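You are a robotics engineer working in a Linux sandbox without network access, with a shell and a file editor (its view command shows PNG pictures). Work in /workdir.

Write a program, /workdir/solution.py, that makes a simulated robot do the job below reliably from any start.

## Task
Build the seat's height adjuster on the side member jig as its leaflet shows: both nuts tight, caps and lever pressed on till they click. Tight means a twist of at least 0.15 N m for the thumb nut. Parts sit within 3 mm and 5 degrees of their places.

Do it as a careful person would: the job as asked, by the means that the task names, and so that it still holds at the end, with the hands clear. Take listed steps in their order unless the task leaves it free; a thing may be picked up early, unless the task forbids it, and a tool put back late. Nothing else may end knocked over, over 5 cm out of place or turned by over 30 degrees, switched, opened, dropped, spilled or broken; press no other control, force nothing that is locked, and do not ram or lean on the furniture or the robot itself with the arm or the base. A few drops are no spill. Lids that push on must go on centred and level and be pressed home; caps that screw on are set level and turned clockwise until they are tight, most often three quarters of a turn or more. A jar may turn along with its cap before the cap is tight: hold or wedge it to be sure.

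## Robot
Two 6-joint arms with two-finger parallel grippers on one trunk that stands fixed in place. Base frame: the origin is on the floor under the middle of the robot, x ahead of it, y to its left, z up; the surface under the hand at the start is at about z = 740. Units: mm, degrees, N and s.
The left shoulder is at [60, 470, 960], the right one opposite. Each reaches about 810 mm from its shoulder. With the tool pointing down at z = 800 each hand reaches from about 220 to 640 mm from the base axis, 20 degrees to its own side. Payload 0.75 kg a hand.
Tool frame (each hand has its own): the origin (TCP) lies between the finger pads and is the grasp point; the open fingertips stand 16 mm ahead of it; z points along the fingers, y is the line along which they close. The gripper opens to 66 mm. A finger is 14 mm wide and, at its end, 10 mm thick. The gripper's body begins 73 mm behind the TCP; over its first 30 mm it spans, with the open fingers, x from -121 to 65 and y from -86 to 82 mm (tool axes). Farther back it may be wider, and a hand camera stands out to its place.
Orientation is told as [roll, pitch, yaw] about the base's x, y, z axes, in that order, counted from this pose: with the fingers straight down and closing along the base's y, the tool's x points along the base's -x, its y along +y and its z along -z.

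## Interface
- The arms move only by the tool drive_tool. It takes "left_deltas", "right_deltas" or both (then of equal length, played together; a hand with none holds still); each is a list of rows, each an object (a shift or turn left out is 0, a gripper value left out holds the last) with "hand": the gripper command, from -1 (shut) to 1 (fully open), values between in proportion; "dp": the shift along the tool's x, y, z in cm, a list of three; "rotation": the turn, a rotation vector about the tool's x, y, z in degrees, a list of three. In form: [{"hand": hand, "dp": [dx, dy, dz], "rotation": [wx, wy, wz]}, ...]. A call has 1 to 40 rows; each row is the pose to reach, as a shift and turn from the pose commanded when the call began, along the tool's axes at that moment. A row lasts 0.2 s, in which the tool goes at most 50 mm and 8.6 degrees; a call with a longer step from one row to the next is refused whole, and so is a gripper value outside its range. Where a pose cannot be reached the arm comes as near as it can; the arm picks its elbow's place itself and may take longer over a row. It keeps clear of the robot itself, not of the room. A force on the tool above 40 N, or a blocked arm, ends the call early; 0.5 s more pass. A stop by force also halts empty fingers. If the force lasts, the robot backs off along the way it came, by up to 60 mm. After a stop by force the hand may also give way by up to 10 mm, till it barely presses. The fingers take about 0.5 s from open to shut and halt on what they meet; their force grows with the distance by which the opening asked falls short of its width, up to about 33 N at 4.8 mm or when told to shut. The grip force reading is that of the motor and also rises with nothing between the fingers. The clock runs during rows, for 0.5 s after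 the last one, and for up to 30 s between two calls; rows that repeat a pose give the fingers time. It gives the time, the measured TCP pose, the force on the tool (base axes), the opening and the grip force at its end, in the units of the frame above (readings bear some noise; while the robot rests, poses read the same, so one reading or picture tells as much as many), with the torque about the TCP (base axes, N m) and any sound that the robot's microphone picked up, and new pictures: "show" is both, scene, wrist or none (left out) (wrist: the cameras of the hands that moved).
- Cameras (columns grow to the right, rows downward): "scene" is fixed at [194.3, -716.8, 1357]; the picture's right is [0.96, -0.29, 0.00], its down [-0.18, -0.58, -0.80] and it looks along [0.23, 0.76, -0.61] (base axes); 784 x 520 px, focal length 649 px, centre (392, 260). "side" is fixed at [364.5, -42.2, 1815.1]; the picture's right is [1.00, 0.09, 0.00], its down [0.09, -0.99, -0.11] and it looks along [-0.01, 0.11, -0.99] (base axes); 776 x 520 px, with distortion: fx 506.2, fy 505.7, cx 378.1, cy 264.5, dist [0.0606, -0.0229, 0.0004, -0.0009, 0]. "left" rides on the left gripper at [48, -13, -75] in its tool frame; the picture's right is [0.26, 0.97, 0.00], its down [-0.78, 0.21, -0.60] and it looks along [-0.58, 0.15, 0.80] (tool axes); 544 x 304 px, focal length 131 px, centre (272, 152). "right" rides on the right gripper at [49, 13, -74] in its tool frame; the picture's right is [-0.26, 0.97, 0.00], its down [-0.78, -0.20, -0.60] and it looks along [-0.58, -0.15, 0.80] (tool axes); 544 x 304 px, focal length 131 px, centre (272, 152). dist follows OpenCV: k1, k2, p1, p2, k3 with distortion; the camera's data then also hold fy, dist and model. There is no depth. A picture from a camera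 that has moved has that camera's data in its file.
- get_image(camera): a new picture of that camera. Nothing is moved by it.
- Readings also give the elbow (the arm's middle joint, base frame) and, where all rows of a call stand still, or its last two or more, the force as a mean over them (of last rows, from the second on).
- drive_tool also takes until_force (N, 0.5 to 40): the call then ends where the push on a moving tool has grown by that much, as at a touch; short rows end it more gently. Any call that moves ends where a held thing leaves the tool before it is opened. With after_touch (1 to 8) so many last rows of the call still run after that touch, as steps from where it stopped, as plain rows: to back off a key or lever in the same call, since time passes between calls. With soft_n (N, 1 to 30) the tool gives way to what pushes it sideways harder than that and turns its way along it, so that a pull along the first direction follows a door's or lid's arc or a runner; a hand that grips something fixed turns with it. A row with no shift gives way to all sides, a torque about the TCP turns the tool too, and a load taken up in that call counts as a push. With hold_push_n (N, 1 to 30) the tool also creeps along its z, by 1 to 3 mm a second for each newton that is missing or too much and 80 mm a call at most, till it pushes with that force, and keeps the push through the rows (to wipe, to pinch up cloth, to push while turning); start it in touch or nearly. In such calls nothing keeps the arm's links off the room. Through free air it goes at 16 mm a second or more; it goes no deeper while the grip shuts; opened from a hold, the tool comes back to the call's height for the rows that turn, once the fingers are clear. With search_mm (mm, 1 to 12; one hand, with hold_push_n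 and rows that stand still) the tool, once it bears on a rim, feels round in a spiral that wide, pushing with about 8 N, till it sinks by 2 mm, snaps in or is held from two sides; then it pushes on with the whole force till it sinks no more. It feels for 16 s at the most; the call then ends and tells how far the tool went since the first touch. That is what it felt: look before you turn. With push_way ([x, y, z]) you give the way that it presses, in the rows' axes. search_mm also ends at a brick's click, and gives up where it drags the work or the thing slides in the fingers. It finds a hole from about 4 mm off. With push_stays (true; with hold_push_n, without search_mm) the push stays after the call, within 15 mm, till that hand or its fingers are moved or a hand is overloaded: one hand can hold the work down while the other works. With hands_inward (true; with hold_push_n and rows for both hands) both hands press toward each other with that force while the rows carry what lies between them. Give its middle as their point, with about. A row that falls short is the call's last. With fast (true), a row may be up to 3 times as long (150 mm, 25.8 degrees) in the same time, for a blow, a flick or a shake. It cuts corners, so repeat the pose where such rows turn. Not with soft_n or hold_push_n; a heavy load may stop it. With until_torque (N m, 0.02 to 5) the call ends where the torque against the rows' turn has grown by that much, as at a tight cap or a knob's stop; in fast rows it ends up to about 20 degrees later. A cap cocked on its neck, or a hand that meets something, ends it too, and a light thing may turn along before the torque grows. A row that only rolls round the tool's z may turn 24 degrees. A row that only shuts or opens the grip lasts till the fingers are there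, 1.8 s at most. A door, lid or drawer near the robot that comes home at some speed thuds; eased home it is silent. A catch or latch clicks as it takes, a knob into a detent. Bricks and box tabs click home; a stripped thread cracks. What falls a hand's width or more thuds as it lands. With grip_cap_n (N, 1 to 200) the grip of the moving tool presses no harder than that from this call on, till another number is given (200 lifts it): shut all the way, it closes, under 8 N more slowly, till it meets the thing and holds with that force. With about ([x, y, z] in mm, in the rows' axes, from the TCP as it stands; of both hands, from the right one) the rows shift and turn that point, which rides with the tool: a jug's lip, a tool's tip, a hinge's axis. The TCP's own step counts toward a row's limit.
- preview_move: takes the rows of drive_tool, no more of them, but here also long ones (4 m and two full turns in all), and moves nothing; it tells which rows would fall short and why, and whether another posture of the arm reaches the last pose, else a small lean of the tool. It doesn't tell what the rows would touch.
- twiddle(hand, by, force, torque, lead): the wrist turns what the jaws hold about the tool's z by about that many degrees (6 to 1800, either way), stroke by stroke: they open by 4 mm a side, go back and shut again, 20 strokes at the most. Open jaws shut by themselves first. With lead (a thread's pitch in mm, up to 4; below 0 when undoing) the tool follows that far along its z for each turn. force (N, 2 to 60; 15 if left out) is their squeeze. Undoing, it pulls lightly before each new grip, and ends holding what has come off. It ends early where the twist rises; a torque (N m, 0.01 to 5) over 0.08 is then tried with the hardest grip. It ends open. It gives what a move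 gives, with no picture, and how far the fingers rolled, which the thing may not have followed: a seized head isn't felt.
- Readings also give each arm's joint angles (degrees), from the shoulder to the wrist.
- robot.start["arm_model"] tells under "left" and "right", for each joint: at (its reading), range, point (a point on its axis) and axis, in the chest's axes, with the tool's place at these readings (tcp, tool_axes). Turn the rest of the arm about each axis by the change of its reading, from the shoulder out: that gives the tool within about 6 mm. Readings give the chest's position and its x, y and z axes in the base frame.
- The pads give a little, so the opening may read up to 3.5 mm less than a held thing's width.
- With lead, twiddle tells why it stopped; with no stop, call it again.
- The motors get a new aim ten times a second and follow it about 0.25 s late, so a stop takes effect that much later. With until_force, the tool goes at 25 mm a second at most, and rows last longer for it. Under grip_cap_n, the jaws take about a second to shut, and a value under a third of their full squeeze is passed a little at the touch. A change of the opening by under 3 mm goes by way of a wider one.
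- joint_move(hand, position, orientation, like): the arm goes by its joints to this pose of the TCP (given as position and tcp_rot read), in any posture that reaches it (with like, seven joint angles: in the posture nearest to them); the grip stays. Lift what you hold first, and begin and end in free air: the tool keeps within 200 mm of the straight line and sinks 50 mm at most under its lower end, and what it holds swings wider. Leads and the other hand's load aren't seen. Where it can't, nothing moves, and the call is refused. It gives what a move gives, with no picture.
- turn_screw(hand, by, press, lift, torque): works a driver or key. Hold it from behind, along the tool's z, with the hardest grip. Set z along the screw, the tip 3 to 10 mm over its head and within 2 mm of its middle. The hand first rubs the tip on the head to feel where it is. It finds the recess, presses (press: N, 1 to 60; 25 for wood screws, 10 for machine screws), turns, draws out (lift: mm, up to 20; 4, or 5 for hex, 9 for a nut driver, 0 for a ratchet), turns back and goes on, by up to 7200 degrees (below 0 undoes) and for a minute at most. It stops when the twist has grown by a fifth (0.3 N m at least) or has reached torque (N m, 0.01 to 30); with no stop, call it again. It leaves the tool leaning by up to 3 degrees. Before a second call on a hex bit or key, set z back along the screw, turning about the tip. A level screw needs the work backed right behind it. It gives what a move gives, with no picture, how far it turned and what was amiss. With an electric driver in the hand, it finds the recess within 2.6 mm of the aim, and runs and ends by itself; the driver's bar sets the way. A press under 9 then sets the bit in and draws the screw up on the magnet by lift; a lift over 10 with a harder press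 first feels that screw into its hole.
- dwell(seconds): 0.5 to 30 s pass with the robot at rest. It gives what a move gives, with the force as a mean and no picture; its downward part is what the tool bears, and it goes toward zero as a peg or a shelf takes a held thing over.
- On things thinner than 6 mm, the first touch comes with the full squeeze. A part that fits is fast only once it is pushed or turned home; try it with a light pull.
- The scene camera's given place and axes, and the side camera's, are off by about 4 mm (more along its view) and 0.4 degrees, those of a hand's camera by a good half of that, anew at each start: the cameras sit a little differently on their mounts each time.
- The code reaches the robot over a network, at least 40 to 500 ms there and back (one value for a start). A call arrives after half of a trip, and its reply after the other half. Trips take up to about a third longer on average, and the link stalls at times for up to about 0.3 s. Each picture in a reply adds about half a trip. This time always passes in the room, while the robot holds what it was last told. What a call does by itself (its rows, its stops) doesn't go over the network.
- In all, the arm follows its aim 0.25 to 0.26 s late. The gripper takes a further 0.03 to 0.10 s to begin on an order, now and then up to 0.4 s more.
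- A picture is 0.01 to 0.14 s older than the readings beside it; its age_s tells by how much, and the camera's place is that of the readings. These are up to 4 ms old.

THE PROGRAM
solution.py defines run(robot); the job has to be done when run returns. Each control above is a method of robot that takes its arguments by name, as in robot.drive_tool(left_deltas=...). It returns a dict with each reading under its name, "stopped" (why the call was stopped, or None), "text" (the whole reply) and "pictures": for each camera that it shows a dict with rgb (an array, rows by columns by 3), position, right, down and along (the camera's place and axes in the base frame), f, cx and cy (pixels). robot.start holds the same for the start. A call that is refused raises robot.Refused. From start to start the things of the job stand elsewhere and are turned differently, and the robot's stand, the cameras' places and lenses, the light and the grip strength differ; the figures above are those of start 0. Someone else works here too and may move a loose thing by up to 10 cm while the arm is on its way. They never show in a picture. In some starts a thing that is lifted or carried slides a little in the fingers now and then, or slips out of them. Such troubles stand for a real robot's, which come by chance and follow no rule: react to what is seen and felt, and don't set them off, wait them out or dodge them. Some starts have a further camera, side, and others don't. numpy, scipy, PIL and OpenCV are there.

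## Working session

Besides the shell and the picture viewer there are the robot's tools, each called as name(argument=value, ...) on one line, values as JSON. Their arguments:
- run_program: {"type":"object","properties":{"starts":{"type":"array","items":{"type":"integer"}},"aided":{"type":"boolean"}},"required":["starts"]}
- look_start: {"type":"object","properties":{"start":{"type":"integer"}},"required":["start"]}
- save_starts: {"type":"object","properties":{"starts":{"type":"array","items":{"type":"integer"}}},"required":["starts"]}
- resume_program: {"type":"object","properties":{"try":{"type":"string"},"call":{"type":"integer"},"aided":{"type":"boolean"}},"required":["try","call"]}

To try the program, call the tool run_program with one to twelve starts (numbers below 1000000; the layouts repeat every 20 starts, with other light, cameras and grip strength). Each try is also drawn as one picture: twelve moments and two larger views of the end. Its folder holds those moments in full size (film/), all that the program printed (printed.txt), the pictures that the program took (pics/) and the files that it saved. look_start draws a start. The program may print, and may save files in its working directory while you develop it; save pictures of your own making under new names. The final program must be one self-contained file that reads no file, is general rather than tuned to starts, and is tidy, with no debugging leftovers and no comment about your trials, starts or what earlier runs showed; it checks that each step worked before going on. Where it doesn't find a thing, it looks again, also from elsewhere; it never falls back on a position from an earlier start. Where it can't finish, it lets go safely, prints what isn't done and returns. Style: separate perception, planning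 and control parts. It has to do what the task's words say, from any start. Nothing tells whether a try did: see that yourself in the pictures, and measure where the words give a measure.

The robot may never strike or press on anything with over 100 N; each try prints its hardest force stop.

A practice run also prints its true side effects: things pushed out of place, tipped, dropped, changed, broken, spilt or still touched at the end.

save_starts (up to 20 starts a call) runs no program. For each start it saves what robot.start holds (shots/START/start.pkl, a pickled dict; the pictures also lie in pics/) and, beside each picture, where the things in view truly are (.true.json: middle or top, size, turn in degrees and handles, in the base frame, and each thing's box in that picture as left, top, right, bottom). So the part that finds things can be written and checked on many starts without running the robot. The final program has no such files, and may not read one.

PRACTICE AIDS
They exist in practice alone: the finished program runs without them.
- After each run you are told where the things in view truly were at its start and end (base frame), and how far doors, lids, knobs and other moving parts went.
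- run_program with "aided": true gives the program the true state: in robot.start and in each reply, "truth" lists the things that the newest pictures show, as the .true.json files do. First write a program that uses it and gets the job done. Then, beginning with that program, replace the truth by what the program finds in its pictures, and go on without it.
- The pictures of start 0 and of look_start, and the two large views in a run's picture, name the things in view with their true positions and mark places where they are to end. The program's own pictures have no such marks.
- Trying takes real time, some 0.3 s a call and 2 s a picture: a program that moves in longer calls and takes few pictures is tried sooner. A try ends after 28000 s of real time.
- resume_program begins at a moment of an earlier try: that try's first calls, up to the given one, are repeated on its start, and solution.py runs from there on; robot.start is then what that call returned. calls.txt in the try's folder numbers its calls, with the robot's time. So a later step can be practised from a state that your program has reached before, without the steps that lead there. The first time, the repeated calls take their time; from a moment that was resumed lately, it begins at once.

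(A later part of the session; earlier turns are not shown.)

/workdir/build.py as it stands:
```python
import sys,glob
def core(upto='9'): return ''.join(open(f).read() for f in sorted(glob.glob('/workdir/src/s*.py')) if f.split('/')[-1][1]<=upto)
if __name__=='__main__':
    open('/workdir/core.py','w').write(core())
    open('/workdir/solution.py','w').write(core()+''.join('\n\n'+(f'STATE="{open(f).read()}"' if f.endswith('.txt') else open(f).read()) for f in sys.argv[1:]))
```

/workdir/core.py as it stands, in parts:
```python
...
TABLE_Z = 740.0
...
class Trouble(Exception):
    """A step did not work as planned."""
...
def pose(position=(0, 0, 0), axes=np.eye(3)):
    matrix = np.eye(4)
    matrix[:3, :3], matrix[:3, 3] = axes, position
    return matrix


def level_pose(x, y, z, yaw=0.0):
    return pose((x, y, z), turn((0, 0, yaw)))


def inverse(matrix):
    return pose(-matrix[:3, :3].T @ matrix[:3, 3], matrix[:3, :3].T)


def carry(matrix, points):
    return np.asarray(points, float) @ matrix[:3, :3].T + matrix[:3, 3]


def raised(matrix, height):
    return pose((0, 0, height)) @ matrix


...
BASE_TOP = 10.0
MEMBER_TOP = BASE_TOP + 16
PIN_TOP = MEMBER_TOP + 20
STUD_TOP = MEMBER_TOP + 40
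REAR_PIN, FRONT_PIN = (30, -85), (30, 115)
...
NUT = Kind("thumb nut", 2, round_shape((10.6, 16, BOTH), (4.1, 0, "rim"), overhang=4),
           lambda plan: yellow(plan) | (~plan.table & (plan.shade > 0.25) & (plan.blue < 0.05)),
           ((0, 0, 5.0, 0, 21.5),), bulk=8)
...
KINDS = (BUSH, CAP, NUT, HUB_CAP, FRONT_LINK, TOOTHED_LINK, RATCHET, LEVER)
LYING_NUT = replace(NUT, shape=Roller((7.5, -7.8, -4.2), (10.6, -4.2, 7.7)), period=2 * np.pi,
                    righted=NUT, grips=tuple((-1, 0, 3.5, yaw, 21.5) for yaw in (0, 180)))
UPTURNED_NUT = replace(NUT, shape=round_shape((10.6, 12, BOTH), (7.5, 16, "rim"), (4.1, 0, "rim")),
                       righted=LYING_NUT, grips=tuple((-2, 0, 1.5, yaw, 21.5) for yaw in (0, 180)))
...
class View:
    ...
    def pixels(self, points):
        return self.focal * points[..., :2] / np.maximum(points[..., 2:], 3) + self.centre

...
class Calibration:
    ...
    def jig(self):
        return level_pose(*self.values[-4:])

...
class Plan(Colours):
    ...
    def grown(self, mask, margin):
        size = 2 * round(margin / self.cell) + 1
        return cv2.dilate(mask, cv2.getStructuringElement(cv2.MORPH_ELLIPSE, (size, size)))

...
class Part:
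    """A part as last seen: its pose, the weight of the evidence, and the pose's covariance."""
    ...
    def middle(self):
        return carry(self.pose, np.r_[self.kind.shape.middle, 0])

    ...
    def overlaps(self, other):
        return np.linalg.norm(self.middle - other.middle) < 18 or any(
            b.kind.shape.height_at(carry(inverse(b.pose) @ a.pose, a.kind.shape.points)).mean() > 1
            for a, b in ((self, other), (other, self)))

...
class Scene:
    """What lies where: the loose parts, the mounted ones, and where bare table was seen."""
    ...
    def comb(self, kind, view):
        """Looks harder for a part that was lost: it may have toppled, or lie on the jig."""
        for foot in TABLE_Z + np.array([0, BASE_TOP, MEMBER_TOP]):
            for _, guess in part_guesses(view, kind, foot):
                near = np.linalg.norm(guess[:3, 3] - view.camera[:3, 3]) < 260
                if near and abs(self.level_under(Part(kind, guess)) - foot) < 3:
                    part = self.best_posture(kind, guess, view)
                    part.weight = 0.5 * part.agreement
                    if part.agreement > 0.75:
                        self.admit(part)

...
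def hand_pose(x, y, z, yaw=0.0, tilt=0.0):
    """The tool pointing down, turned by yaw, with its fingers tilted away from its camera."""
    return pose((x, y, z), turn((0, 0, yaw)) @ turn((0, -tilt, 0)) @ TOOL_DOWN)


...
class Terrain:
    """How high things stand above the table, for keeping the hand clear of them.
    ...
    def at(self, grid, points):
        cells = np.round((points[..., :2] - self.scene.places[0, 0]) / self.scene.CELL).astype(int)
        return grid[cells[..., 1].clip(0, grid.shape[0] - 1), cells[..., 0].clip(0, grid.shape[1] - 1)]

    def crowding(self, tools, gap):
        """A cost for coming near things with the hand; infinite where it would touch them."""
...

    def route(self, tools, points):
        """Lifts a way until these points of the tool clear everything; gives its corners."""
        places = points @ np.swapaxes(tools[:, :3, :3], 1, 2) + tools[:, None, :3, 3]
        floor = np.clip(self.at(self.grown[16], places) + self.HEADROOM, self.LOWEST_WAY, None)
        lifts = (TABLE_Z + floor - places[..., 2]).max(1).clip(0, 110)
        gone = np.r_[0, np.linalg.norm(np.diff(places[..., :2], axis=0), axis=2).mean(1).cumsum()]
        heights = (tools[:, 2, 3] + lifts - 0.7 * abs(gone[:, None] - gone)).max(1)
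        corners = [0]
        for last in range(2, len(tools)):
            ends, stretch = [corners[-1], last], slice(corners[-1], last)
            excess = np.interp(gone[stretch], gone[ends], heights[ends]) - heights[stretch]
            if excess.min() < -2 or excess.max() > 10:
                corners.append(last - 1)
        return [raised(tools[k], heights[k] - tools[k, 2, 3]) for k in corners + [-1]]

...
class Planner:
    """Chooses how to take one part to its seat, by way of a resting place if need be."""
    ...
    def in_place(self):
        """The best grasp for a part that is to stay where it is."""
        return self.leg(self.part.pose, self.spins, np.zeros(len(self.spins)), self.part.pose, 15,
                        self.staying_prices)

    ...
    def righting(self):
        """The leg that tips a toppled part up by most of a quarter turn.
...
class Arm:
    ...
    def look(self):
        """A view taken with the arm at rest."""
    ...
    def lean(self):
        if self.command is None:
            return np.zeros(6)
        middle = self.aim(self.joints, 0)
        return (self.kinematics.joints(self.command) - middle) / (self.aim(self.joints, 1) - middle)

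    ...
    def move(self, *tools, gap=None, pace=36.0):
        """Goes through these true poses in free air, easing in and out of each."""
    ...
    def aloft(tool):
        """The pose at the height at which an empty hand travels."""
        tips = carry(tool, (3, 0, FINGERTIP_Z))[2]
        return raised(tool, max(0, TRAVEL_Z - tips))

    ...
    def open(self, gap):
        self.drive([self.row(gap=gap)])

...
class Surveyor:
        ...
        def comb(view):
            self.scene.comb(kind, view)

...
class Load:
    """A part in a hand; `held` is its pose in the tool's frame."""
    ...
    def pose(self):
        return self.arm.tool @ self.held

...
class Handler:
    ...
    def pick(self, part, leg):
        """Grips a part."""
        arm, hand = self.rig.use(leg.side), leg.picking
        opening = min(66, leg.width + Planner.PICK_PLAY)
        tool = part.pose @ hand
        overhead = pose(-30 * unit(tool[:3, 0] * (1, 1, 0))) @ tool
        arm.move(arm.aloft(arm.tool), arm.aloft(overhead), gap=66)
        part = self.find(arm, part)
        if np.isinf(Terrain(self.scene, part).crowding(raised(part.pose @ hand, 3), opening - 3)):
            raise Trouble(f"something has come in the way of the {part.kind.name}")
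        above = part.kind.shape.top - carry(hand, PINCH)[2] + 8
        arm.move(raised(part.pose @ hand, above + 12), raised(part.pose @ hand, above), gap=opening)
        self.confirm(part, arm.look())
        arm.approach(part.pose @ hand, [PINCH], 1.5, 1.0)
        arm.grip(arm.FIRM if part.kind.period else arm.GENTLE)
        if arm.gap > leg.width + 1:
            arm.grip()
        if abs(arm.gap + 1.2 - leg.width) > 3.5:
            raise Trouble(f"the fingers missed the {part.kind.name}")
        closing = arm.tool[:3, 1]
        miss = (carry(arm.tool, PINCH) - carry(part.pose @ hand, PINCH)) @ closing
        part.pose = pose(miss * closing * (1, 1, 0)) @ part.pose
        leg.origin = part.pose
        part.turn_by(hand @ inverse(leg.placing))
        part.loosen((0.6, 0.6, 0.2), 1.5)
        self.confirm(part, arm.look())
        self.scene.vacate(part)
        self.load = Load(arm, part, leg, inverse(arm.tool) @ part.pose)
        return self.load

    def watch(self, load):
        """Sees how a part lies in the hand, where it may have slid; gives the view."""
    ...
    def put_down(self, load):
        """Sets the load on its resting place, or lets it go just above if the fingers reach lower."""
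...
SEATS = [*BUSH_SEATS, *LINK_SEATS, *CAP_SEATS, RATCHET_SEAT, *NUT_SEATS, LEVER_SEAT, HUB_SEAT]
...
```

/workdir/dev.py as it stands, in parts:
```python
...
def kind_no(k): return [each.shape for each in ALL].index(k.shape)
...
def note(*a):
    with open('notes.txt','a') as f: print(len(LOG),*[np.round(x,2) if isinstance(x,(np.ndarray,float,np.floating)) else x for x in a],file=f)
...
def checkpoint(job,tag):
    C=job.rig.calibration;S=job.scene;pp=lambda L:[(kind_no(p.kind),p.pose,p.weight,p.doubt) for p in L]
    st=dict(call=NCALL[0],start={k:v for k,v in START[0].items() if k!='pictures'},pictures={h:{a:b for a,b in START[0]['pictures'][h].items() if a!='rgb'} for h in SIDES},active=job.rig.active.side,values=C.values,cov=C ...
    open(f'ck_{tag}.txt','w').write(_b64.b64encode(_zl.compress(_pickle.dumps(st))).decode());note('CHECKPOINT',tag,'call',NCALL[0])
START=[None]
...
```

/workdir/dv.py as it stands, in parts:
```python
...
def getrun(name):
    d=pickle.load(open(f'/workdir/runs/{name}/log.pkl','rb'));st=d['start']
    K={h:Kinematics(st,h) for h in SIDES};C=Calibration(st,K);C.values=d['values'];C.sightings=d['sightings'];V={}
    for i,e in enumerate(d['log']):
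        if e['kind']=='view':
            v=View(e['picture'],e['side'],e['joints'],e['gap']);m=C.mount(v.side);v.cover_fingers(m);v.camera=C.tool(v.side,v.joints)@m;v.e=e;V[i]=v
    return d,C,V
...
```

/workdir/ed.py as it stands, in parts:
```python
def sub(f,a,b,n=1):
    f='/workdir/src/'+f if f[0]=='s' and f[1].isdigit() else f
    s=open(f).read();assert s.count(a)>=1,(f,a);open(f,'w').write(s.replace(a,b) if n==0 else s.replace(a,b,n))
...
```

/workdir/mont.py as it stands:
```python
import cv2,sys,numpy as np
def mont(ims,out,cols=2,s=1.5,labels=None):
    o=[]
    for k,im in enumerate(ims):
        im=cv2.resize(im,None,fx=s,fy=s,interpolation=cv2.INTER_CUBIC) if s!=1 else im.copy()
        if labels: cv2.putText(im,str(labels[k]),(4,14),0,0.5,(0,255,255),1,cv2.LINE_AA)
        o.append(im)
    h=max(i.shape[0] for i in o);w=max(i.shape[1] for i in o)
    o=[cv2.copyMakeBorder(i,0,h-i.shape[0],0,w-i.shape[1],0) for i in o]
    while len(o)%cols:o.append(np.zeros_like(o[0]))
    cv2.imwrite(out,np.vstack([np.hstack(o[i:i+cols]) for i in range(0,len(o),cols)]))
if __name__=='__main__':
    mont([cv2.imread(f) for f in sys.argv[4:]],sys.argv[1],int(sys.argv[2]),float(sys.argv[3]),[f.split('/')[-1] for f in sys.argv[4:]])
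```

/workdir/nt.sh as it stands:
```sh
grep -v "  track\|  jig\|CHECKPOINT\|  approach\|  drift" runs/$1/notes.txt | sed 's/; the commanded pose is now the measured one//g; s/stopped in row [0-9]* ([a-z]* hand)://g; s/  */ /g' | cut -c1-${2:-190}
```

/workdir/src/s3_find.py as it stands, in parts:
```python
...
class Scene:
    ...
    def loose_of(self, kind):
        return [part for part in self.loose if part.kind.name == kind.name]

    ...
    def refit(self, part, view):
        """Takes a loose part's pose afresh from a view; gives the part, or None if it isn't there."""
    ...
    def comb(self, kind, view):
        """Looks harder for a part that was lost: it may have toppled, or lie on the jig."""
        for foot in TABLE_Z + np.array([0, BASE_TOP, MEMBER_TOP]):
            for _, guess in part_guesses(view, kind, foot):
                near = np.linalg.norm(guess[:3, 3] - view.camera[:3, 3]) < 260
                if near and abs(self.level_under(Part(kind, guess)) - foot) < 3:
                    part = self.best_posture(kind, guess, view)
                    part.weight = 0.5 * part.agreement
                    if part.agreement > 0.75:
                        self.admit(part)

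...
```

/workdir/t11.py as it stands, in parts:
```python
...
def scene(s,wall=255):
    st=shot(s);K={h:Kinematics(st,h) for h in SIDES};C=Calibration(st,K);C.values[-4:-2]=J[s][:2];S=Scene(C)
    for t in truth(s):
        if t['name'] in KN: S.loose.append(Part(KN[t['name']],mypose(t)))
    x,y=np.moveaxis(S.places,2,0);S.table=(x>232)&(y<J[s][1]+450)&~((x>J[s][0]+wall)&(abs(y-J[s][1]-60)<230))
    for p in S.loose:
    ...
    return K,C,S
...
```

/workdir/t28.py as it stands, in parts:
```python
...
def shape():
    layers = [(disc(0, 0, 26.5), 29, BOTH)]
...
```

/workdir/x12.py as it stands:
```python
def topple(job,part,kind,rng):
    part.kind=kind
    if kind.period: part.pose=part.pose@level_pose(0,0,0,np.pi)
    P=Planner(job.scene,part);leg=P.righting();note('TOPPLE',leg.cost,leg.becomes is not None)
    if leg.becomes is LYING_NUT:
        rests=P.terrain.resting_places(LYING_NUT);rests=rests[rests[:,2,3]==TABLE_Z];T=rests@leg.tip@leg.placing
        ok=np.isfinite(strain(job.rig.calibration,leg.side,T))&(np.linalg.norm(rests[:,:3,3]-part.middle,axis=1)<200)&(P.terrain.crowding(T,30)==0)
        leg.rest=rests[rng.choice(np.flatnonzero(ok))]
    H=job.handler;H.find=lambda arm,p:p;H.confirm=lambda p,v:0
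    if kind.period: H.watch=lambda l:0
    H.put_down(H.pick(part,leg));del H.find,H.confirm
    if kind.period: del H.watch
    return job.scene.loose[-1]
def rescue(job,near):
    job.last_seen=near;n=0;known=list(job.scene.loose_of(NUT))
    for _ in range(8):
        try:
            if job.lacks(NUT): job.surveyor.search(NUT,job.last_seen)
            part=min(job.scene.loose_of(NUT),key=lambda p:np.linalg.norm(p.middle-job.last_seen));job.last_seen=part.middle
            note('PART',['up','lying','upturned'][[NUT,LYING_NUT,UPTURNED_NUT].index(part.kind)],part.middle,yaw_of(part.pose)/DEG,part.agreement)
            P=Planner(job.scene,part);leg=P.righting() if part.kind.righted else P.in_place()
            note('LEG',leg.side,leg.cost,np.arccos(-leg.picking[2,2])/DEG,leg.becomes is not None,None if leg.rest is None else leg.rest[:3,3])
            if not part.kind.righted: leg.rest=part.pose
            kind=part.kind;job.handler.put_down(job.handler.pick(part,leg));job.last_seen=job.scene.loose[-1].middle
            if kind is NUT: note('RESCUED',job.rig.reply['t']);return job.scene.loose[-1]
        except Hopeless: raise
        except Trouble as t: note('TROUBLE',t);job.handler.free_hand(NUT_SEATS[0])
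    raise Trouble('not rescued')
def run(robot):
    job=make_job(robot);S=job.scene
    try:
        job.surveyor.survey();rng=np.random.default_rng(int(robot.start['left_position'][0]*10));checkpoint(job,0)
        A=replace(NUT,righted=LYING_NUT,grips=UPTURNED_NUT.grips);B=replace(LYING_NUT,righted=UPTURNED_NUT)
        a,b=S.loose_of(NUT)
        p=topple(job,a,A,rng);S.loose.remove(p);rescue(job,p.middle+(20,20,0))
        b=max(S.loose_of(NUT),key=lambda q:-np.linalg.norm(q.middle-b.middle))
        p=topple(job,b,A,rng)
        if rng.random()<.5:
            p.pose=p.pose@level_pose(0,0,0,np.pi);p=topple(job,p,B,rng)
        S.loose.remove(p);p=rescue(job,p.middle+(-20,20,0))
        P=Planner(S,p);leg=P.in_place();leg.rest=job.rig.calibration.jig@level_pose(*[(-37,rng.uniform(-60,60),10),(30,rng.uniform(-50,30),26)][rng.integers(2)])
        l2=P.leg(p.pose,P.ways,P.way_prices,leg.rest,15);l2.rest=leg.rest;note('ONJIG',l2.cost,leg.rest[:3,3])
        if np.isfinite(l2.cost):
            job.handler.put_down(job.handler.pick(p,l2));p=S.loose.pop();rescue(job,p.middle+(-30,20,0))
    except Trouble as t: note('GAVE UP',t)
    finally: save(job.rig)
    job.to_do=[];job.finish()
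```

```bash
cd /workdir; cat ed.py; python3 - <<'E'
from ed import *
sub('src/s3_find.py',"""        for foot in TABLE_Z + np.array([0, BASE_TOP, MEMBER_TOP]):""","""        for foot in TABLE_Z + np.array([0, BASE_TOP, MEMBER_TOP, LINK_TOP, RATCHET_TOP]):""")
sub('src/s1_shapes.py',"""PIN_TOP = MEMBER_TOP + 20
""","""LINK_TOP = MEMBER_TOP + 8.3
PIN_TOP = MEMBER_TOP + 20
RATCHET_TOP = MEMBER_TOP + 29.8
""")
sub('src/s4_plan.py',"""    def route(self, tools, points):""","""    def props_up(self, part):
        \"\"\"Whether a part that lies below the pins touches something on which it may lean.\"\"\"
        foot, rim = part.pose[2, 3] - TABLE_Z, carry(part.pose, part.kind.shape.points)
        return foot < PIN_TOP and self.at(self.grown[2], rim).max() > foot + 3

    def route(self, tools, points):""")
sub('src/s7_hand.py',"""        if np.isinf(Terrain(self.scene, part).crowding(raised(part.pose @ hand, 3), opening - 3)):
            raise Trouble(f"something has come in the way of the {part.kind.name}")
""","""        terrain = Terrain(self.scene, part)
        if np.isinf(terrain.crowding(raised(part.pose @ hand, 3), opening - 3)):
            raise Trouble(f"something has come in the way of the {part.kind.name}")
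        askew = not part.kind.period and part.agreement < 0.8 and terrain.props_up(part)
""")
sub('src/s7_hand.py',"""        self.load = Load(arm, part, leg, inverse(arm.tool) @ part.pose)
""","""        self.load = Load(arm, part, leg, inverse(arm.tool) @ part.pose)
        if askew:
            raise Trouble(f"the {part.kind.name} seems to lie askew")
""")
E
cat > t38.py <<'E'
# false positives of comb
import sys,re,glob,base64,zlib,time
from dv import *
import core;core.note=lambda *a:None
ALL=KINDS+(LYING_NUT,UPTURNED_NUT)
for run in sys.argv[1:]:
    d,C,V=getrun(run);marks=[(int(l.split()[0]),int(l.split()[2])) for l in open(f'runs/{run}/notes.txt') if 'CHECKPOINT' in l]
    for i,k in marks:
        st=pickle.loads(zlib.decompress(base64.b64decode(open(f'runs/{run}/ck_{k}.txt').read())))
        views=[v for j,v in V.items() if j>=i][:1]+[v for j,v in V.items() if j<i and v.gap>60][-(2 if k else 8):][:8 if k==0 else 1]*(k in(0,3,4))
        S=Scene(C);S.loose,S.mounted=[[Part(ALL[q],*r) for q,*r in st[n]] for n in('loose','mounted')]
        kind=SEATS[k].kind
        for v in views:
          for kind in {kind,NUT}:
            got=[];S.admit=got.append;t=time.time();S.comb(kind,v)
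            for p in got:
                same=[q for q in S.loose+S.mounted if q.overlaps(p)]
                if not any(q.kind.name==p.kind.name and q in S.loose for q in same):
                    print(run,k,'view',[j for j in V if V[j] is v],p.kind.name,ALL.index(p.kind),p.middle.round(),round(p.agreement,2),[(q.kind.name,q in S.mounted,round(q.weight,2)) for q in same],flush=True)
E
time python3 t38.py 029_start305 029_start308 029_start312 029_start331 2>&1 | tail -60
```

```text
def sub(f,a,b,n=1):
    f='/workdir/src/'+f if f[0]=='s' and f[1].isdigit() else f
    s=open(f).read();assert s.count(a)>=1,(f,a);open(f,'w').write(s.replace(a,b) if n==0 else s.replace(a,b,n))
def cut(f,a,b,new):
    f='/workdir/src/'+f;s=open(f).read();i=s.index(a);j=s.index(b,i+1) if b else len(s);open(f,'w').write(s[:i]+new+s[j:])
029_start312 12 view [557] thumb nut 8 [ 385. -207.  774.] 0.77 [('toothed link', True, 1.0)]
real	1m32.860s
user	1m28.352s
sys	0m1.013s
```

```bash
cd /workdir; python3 - <<'E'
from ed import *
sub('src/s3_find.py',"if part.agreement > 0.75:","if part.agreement > (0.75 if foot == TABLE_Z else 0.8):")
s=open('x12.py').read()
i=s.index("        a,b=S.loose_of(NUT)");j=s.index("    except Trouble as t: note('GAVE UP'")
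s=s[:i]+'''        a,b=sorted(S.loose_of(NUT),key=lambda p:Planner(S,p).in_place().cost)
        p=topple(job,a,A,rng);p=job.surveyor and p
        job.handler.rig.active.move(job.rig.active.aloft(pose((-30,0,0))@hand_pose(*p.middle[:2],830)),gap=66);p=S.refit(p,job.rig.active.look());note('NOW',kind_no(p.kind),p.agreement)
        p.pose=p.pose@level_pose(0,0,0,np.pi);p.kind=B;p.pose=p.pose;p=topple2(job,p,rng)
        S.loose.remove(p);p=rescue(job,p.middle+(-20,20,0))
        for spot in ((rng.uniform(-40,60),-151.5,8),(-37,rng.uniform(-100,-70),10),(rng.uniform(0,70),rng.uniform(-60,-30),26)):
            P=Planner(S,p);rest=job.rig.calibration.jig@level_pose(*spot)
            l2=P.leg(p.pose,P.ways,P.way_prices,raised(rest,8),15);l2.rest=raised(rest,3);note('ONJIG',l2.cost,rest[:3,3])
            if np.isfinite(l2.cost):
                job.handler.put_down(job.handler.pick(p,l2));p=S.loose.pop();p=rescue(job,p.middle+(-30,20,0))
'''+s[j:]
s=s.replace("def rescue(",'''def topple2(job,part,rng):
    leg=Planner(job.scene,part).righting();note('TOPPLE2',leg.cost,leg.becomes is not None)
    if np.isinf(leg.cost): raise Trouble('no way')
    H=job.handler;H.find=lambda arm,p:p;H.confirm=lambda p,v:0;H.watch=lambda l:0
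    H.put_down(H.pick(part,leg));del H.find,H.confirm,H.watch
    return job.scene.loose[-1]
def rescue(''').replace("    if leg.becomes is LYING_NUT:","    if np.isinf(leg.cost): raise Trouble('no way')\n    if leg.becomes is LYING_NUT:")
s=s.replace("for _ in range(8):","for _ in range(10):")
open('x13.py','w').write(s)
E
cat x13.py | sed -n 1,60p; python3 build.py dev.py x13.py && python3 -c "import solution"
```

```text
def topple(job,part,kind,rng):
    part.kind=kind
    if kind.period: part.pose=part.pose@level_pose(0,0,0,np.pi)
    P=Planner(job.scene,part);leg=P.righting();note('TOPPLE',leg.cost,leg.becomes is not None)
    if np.isinf(leg.cost): raise Trouble('no way')
    if leg.becomes is LYING_NUT:
        rests=P.terrain.resting_places(LYING_NUT);rests=rests[rests[:,2,3]==TABLE_Z];T=rests@leg.tip@leg.placing
        ok=np.isfinite(strain(job.rig.calibration,leg.side,T))&(np.linalg.norm(rests[:,:3,3]-part.middle,axis=1)<200)&(P.terrain.crowding(T,30)==0)
        leg.rest=rests[rng.choice(np.flatnonzero(ok))]
    H=job.handler;H.find=lambda arm,p:p;H.confirm=lambda p,v:0
    if kind.period: H.watch=lambda l:0
    H.put_down(H.pick(part,leg));del H.find,H.confirm
    if kind.period: del H.watch
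    return job.scene.loose[-1]
def topple2(job,part,rng):
    leg=Planner(job.scene,part).righting();note('TOPPLE2',leg.cost,leg.becomes is not None)
    if np.isinf(leg.cost): raise Trouble('no way')
    H=job.handler;H.find=lambda arm,p:p;H.confirm=lambda p,v:0;H.watch=lambda l:0
    H.put_down(H.pick(part,leg));del H.find,H.confirm,H.watch
    return job.scene.loose[-1]
def rescue(job,near):
    job.last_seen=near;n=0;known=list(job.scene.loose_of(NUT))
    for _ in range(10):
        try:
            if job.lacks(NUT): job.surveyor.search(NUT,job.last_seen)
            part=min(job.scene.loose_of(NUT),key=lambda p:np.linalg.norm(p.middle-job.last_seen));job.last_seen=part.middle
            note('PART',['up','lying','upturned'][[NUT,LYING_NUT,UPTURNED_NUT].index(part.kind)],part.middle,yaw_of(part.pose)/DEG,part.agreement)
            P=Planner(job.scene,part);leg=P.righting() if part.kind.righted else P.in_place()
            note('LEG',leg.side,leg.cost,np.arccos(-leg.picking[2,2])/DEG,leg.becomes is not None,None if leg.rest is None else leg.rest[:3,3])
            if not part.kind.righted: leg.rest=part.pose
            kind=part.kind;job.handler.put_down(job.handler.pick(part,leg));job.last_seen=job.scene.loose[-1].middle
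            if kind is NUT: note('RESCUED',job.rig.reply['t']);return job.scene.loose[-1]
        except Hopeless: raise
        except Trouble as t: note('TROUBLE',t);job.handler.free_hand(NUT_SEATS[0])
    raise Trouble('not rescued')
def run(robot):
    job=make_job(robot);S=job.scene
    try:
        job.surveyor.survey();rng=np.random.default_rng(int(robot.start['left_position'][0]*10));checkpoint(job,0)
        A=replace(NUT,righted=LYING_NUT,grips=UPTURNED_NUT.grips);B=replace(LYING_NUT,righted=UPTURNED_NUT)
        a,b=sorted(S.loose_of(NUT),key=lambda p:Planner(S,p).in_place().cost)
        p=topple(job,a,A,rng);p=job.surveyor and p
        job.handler.rig.active.move(job.rig.active.aloft(pose((-30,0,0))@hand_pose(*p.middle[:2],830)),gap=66);p=S.refit(p,job.rig.active.look());note('NOW',kind_no(p.kind),p.agreement)
        p.pose=p.pose@level_pose(0,0,0,np.pi);p.kind=B;p.pose=p.pose;p=topple2(job,p,rng)
        S.loose.remove(p);p=rescue(job,p.middle+(-20,20,0))
        for spot in ((rng.uniform(-40,60),-151.5,8),(-37,rng.uniform(-100,-70),10),(rng.uniform(0,70),rng.uniform(-60,-30),26)):
            P=Planner(S,p);rest=job.rig.calibration.jig@level_pose(*spot)
            l2=P.leg(p.pose,P.ways,P.way_prices,raised(rest,8),15);l2.rest=raised(rest,3);note('ONJIG',l2.cost,rest[:3,3])
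            if np.isfinite(l2.cost):
                job.handler.put_down(job.handler.pick(p,l2));p=S.loose.pop();p=rescue(job,p.middle+(-30,20,0))
    except Trouble as t: note('GAVE UP',t)
    finally: save(job.rig)
    job.to_do=[];job.finish()
```

run_program(starts=[313,305,319,308,331,312])

```text
start 313: the program ran to its end; ended at 169 s after 79 calls; force stops 0; side effects: none; picture: runs/032_start313/film.png
truly, at the start (base frame, mm): pivot bush middle [314.0, 354.0, 745.0], turned -126.0 degrees; pivot bush middle [430.0, 306.0, 745.0], turned -75.0 degrees; front link middle [559.0, 309.0, 755.0], turned -96.0 degrees; toothed link middle [540.0, 131.0, 755.0], turned -96.0 degrees; ratchet unit middle [542.0, -28.0, 760.0], turned -109.0 degrees; retaining cap middle [356.0, 263.0, 747.0], turned -170.0 degrees; retaining cap middle [290.0, 267.0, 747.0], turned -116.0 degrees; retaining cap middle [407.0, 354.0, 747.0], turned 11.0 degrees; retaining cap middle [257.0, 147.0, 747.0], turned 116.0 degrees; thumb nut middle [564.0, -173.0, 748.0], turned -100.0 degrees; thumb nut middle [445.0, -270.0, 748.0], turned -132.0 degrees; height lever middle [477.0, -124.0, 748.0], turned 0.0 degrees; hub cap middle [352.0, -248.0, 747.0], turned -20.0 degrees; link pad middle [549.0, 213.0, 746.0], turned -96.0 degrees
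truly, at the end (base frame, mm): pivot bush middle [314.0, 354.0, 745.0], turned -126.0 degrees; pivot bush middle [430.0, 306.0, 745.0], turned -75.0 degrees; front link middle [559.0, 309.0, 755.0], turned -96.0 degrees; toothed link middle [540.0, 131.0, 755.0], turned -96.0 degrees; ratchet unit middle [542.0, -28.0, 760.0], turned -109.0 degrees; retaining cap middle [356.0, 263.0, 747.0], turned -170.0 degrees; retaining cap middle [290.0, 267.0, 747.0], turned -116.0 degrees; retaining cap middle [407.0, 354.0, 747.0], turned 11.0 degrees; retaining cap middle [257.0, 147.0, 747.0], turned 116.0 degrees; thumb nut middle [564.0, -173.0, 748.0], turned -100.0 degrees; thumb nut middle [377.0, -177.0, 748.0], turned 127.0 degrees; height lever middle [477.0, -124.0, 748.0], turned 0.0 degrees; hub cap middle [352.0, -248.0, 747.0], turned -20.0 degrees; gear middle [380.0, -680.0, 754.0], turned 90.0 degrees; knurled nut middle [545.0, -420.0, 748.0], turned 90.0 degrees; gearbox cover middle [549.0, -510.0, 748.0], turned -90.0 degrees
The height adjuster is built.

start 305: the program ran to its end; ended at 205 s after 80 calls; force stops 0; side effects: lift nut0 is still touched; picture: runs/032_start305/film.png
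truly, at the start (base frame, mm): pivot bush middle [378.0, 396.0, 745.0], turned 61.0 degrees; pivot bush middle [452.0, 272.0, 745.0], turned 166.0 degrees; front link middle [555.0, 260.0, 755.0], turned -95.0 degrees; toothed link middle [537.0, 81.0, 755.0], turned -95.0 degrees; ratchet unit middle [539.0, -110.0, 760.0], turned -40.0 degrees; retaining cap middle [453.0, 321.0, 747.0], turned -50.0 degrees; retaining cap middle [284.0, 322.0, 747.0], turned -119.0 degrees; retaining cap middle [343.0, 326.0, 747.0], turned -172.0 degrees; retaining cap middle [578.0, 388.0, 747.0], turned 31.0 degrees; thumb nut middle [546.0, -220.0, 748.0], turned 19.0 degrees; thumb nut middle [249.0, -18.0, 748.0], turned 154.0 degrees; height lever middle [425.0, -218.0, 748.0], turned -82.0 degrees; hub cap middle [302.0, -122.0, 747.0], turned -103.0 degrees; link pad middle [546.0, 163.0, 746.0], turned -95.0 degrees; height adjuster leaflet middle [739.0, 60.0, 873.0], turned -93.0 degrees; knurled nut middle [545.0, -420.0, 748.0], turned 90.0 degrees
truly, at the end (base frame, mm): pivot bush middle [378.0, 396.0, 745.0], turned 61.0 degrees; pivot bush middle [452.0, 272.0, 745.0], turned 166.0 degrees; front link middle [555.0, 260.0, 755.0], turned -95.0 degrees; toothed link middle [537.0, 81.0, 755.0], turned -95.0 degrees; ratchet unit middle [539.0, -110.0, 760.0], turned -40.0 degrees; retaining cap middle [453.0, 321.0, 747.0], turned -50.0 degrees; retaining cap middle [284.0, 322.0, 747.0], turned -119.0 degrees; retaining cap middle [343.0, 326.0, 747.0], turned -172.0 degrees; retaining cap middle [578.0, 388.0, 747.0], turned 31.0 degrees; thumb nut middle [353.0, -476.0, 935.0], turned -177.0 degrees; thumb nut middle [249.0, -18.0, 748.0], turned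 154.0 degrees; height lever middle [425.0, -218.0, 748.0], turned -82.0 degrees; hub cap middle [302.0, -122.0, 747.0], turned -103.0 degrees; knurled nut middle [545.0, -420.0, 748.0], turned 90.0 degrees; gearbox cover middle [549.0, -510.0, 748.0], turned -90.0 degrees; gear middle [380.0, -680.0, 754.0], turned 90.0 degrees
The height adjuster is built.

start 319: the program ran to its end; ended at 438 s after 207 calls; force stops 0; side effects: none; picture: runs/032_start319/film.png
truly, at the start (base frame, mm): pivot bush middle [429.0, 133.0, 745.0], turned 88.0 degrees; pivot bush middle [439.0, 277.0, 745.0], turned 111.0 degrees; front link middle [559.0, 178.0, 755.0], turned -92.0 degrees; toothed link middle [552.0, -2.0, 755.0], turned -92.0 degrees; ratchet unit middle [532.0, -144.0, 760.0], turned -75.0 degrees; retaining cap middle [512.0, 292.0, 747.0], turned -105.0 degrees; retaining cap middle [321.0, 175.0, 747.0], turned 168.0 degrees; retaining cap middle [273.0, 143.0, 747.0], turned -6.0 degrees; retaining cap middle [408.0, 212.0, 747.0], turned -160.0 degrees; thumb nut middle [269.0, -3.0, 748.0], turned 95.0 degrees; thumb nut middle [344.0, -439.0, 748.0], turned 4.0 degrees; height lever middle [445.0, -281.0, 748.0], turned 13.0 degrees; hub cap middle [281.0, -218.0, 747.0], turned 173.0 degrees; link pad middle [556.0, 81.0, 746.0], turned -92.0 degrees
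truly, at the end (base frame, mm): pivot bush middle [429.0, 133.0, 745.0], turned 88.0 degrees; pivot bush middle [439.0, 277.0, 745.0], turned 111.0 degrees; front link middle [559.0, 178.0, 755.0], turned -92.0 degrees; toothed link middle [552.0, -2.0, 755.0], turned -92.0 degrees; ratchet unit middle [532.0, -144.0, 760.0], turned -75.0 degrees; retaining cap middle [512.0, 292.0, 747.0], turned -105.0 degrees; retaining cap middle [321.0, 175.0, 747.0], turned 168.0 degrees; retaining cap middle [273.0, 143.0, 747.0], turned -6.0 degrees; retaining cap middle [408.0, 212.0, 747.0], turned -160.0 degrees; thumb nut middle [269.0, -3.0, 748.0], turned 95.0 degrees; thumb nut middle [303.0, -224.0, 751.0], turned 1.0 degrees; height lever middle [445.0, -281.0, 748.0], turned 13.0 degrees; hub cap middle [279.0, -219.0, 747.0], turned 172.0 degrees; knurled nut middle [545.0, -520.0, 748.0], turned 90.0 degrees; gearbox cover middle [549.0, -610.0, 748.0], turned -90.0 degrees; gear middle [380.0, -780.0, 754.0], turned 90.0 degrees
The height adjuster is built.

start 308: the program ran to its end; ended at 352 s after 184 calls; force stops 0; side effects: none; picture: runs/032_start308/film.png
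truly, at the start (base frame, mm): pivot bush middle [268.0, 173.0, 745.0], turned -138.0 degrees; pivot bush middle [244.0, -2.0, 745.0], turned -178.0 degrees; front link middle [558.0, 315.0, 755.0], turned -93.0 degrees; toothed link middle [546.0, 135.0, 755.0], turned -93.0 degrees; ratchet unit middle [568.0, -54.0, 760.0], turned -92.0 degrees; retaining cap middle [328.0, 249.0, 747.0], turned -145.0 degrees; retaining cap middle [444.0, 278.0, 747.0], turned -75.0 degrees; retaining cap middle [384.0, 325.0, 747.0], turned 2.0 degrees; retaining cap middle [304.0, 367.0, 747.0], turned 45.0 degrees; thumb nut middle [330.0, -156.0, 748.0], turned -161.0 degrees; thumb nut middle [292.0, -276.0, 748.0], turned 133.0 degrees; height lever middle [478.0, -162.0, 748.0], turned 158.0 degrees; hub cap middle [475.0, -310.0, 747.0], turned -55.0 degrees; link pad middle [552.0, 218.0, 746.0], turned -93.0 degrees
truly, at the end (base frame, mm): pivot bush middle [268.0, 173.0, 745.0], turned -138.0 degrees; pivot bush middle [244.0, -2.0, 745.0], turned -178.0 degrees; front link middle [558.0, 315.0, 755.0], turned -93.0 degrees; toothed link middle [546.0, 135.0, 755.0], turned -93.0 degrees; ratchet unit middle [568.0, -54.0, 760.0], turned -92.0 degrees; retaining cap middle [328.0, 249.0, 747.0], turned -145.0 degrees; retaining cap middle [444.0, 278.0, 747.0], turned -75.0 degrees; retaining cap middle [384.0, 325.0, 747.0], turned 2.0 degrees; retaining cap middle [304.0, 367.0, 747.0], turned 45.0 degrees; thumb nut middle [330.0, -156.0, 748.0], turned -161.0 degrees; thumb nut middle [393.0, -130.0, 751.0], turned -72.0 degrees; height lever middle [478.0, -162.0, 748.0], turned 158.0 degrees; hub cap middle [475.0, -310.0, 747.0], turned -55.0 degrees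; knurled nut middle [545.0, -420.0, 748.0], turned 90.0 degrees; gearbox cover middle [549.0, -510.0, 748.0], turned -90.0 degrees; gear middle [380.0, -680.0, 754.0], turned 90.0 degrees
The height adjuster is built.

start 331: the program ran to its end; ended at 668 s after 373 calls; force stops 1, the hardest at 40 N; side effects: none; picture: runs/032_start331/film.png
truly, at the start (base frame, mm): pivot bush middle [455.0, 285.0, 745.0], turned 113.0 degrees; pivot bush middle [455.0, 376.0, 745.0], turned 131.0 degrees; front link middle [582.0, 338.0, 755.0], turned -87.0 degrees; toothed link middle [590.0, 159.0, 755.0], turned -87.0 degrees; ratchet unit middle [619.0, -21.0, 760.0], turned -89.0 degrees; retaining cap middle [530.0, 450.0, 747.0], turned 63.0 degrees; retaining cap middle [392.0, 301.0, 747.0], turned 87.0 degrees; retaining cap middle [301.0, 83.0, 747.0], turned -127.0 degrees; retaining cap middle [398.0, 383.0, 747.0], turned -29.0 degrees; thumb nut middle [473.0, -184.0, 748.0], turned -34.0 degrees; thumb nut middle [352.0, -86.0, 748.0], turned 78.0 degrees; height lever middle [555.0, -108.0, 748.0], turned -8.0 degrees; hub cap middle [394.0, -117.0, 747.0], turned -87.0 degrees
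truly, at the end (base frame, mm): pivot bush middle [455.0, 285.0, 745.0], turned 113.0 degrees; pivot bush middle [455.0, 376.0, 745.0], turned 131.0 degrees; front link middle [582.0, 338.0, 755.0], turned -87.0 degrees; toothed link middle [590.0, 159.0, 755.0], turned -87.0 degrees; ratchet unit middle [619.0, -21.0, 760.0], turned -89.0 degrees; retaining cap middle [530.0, 450.0, 747.0], turned 63.0 degrees; retaining cap middle [392.0, 301.0, 747.0], turned 87.0 degrees; retaining cap middle [301.0, 83.0, 747.0], turned -127.0 degrees; retaining cap middle [398.0, 383.0, 747.0], turned -29.0 degrees; thumb nut middle [473.0, -184.0, 748.0], turned -34.0 degrees; thumb nut middle [455.0, 73.0, 774.0], turned -152.0 degrees; height lever middle [555.0, -108.0, 748.0], turned -8.0 degrees; hub cap middle [394.0, -117.0, 747.0], turned -87.0 degrees; gear middle [430.0, -630.0, 754.0], turned 90.0 degrees; stripped gear middle [506.0, -630.0, 754.0], turned 90.0 degrees; gearbox cover middle [599.0, -460.0, 748.0], turned -90.0 degrees
The height adjuster is built.

start 312: the program ran to its end; ended at 113 s after 61 calls; force stops 0; side effects: none; picture: runs/032_start312/film.png
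truly, at the start (base frame, mm): pivot bush middle [294.0, 201.0, 745.0], turned 8.0 degrees; pivot bush middle [265.0, -113.0, 745.0], turned 84.0 degrees; front link middle [501.0, 131.0, 755.0], turned -79.0 degrees; toothed link middle [535.0, -45.0, 755.0], turned -79.0 degrees; ratchet unit middle [548.0, -220.0, 760.0], turned -96.0 degrees; retaining cap middle [302.0, 138.0, 747.0], turned -103.0 degrees; retaining cap middle [289.0, 48.0, 747.0], turned 19.0 degrees; retaining cap middle [335.0, 50.0, 747.0], turned 104.0 degrees; retaining cap middle [368.0, 194.0, 747.0], turned -167.0 degrees; thumb nut middle [399.0, -531.0, 748.0], turned -75.0 degrees; thumb nut middle [341.0, -431.0, 748.0], turned 45.0 degrees; height lever middle [517.0, -337.0, 748.0], turned -24.0 degrees; hub cap middle [253.0, -323.0, 747.0], turned 29.0 degrees; link pad middle [520.0, 36.0, 746.0], turned -79.0 degrees; knurled nut middle [545.0, -620.0, 748.0], turned 90.0 degrees; height adjuster leaflet middle [745.0, -138.0, 873.0], turned -84.0 degrees
truly, at the end (base frame, mm): pivot bush middle [294.0, 201.0, 745.0], turned 8.0 degrees; pivot bush middle [265.0, -113.0, 745.0], turned 84.0 degrees; front link middle [501.0, 131.0, 755.0], turned -79.0 degrees; toothed link middle [535.0, -45.0, 755.0], turned -79.0 degrees; ratchet unit middle [548.0, -220.0, 760.0], turned -96.0 degrees; retaining cap middle [302.0, 138.0, 747.0], turned -103.0 degrees; retaining cap middle [289.0, 48.0, 747.0], turned 19.0 degrees; retaining cap middle [335.0, 50.0, 747.0], turned 104.0 degrees; retaining cap middle [368.0, 194.0, 747.0], turned -167.0 degrees; thumb nut middle [399.0, -531.0, 748.0], turned -75.0 degrees; thumb nut middle [341.0, -431.0, 748.0], turned 45.0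 degrees; height lever middle [517.0, -337.0, 748.0], turned -24.0 degrees; hub cap middle [253.0, -323.0, 747.0], turned 29.0 degrees; knurled nut middle [545.0, -620.0, 748.0], turned 90.0 degrees; orange work shirt middle [517.0, 680.0, 742.0]; gearbox cover middle [549.0, -710.0, 748.0], turned -90.0 degrees
The height adjuster is built.
```

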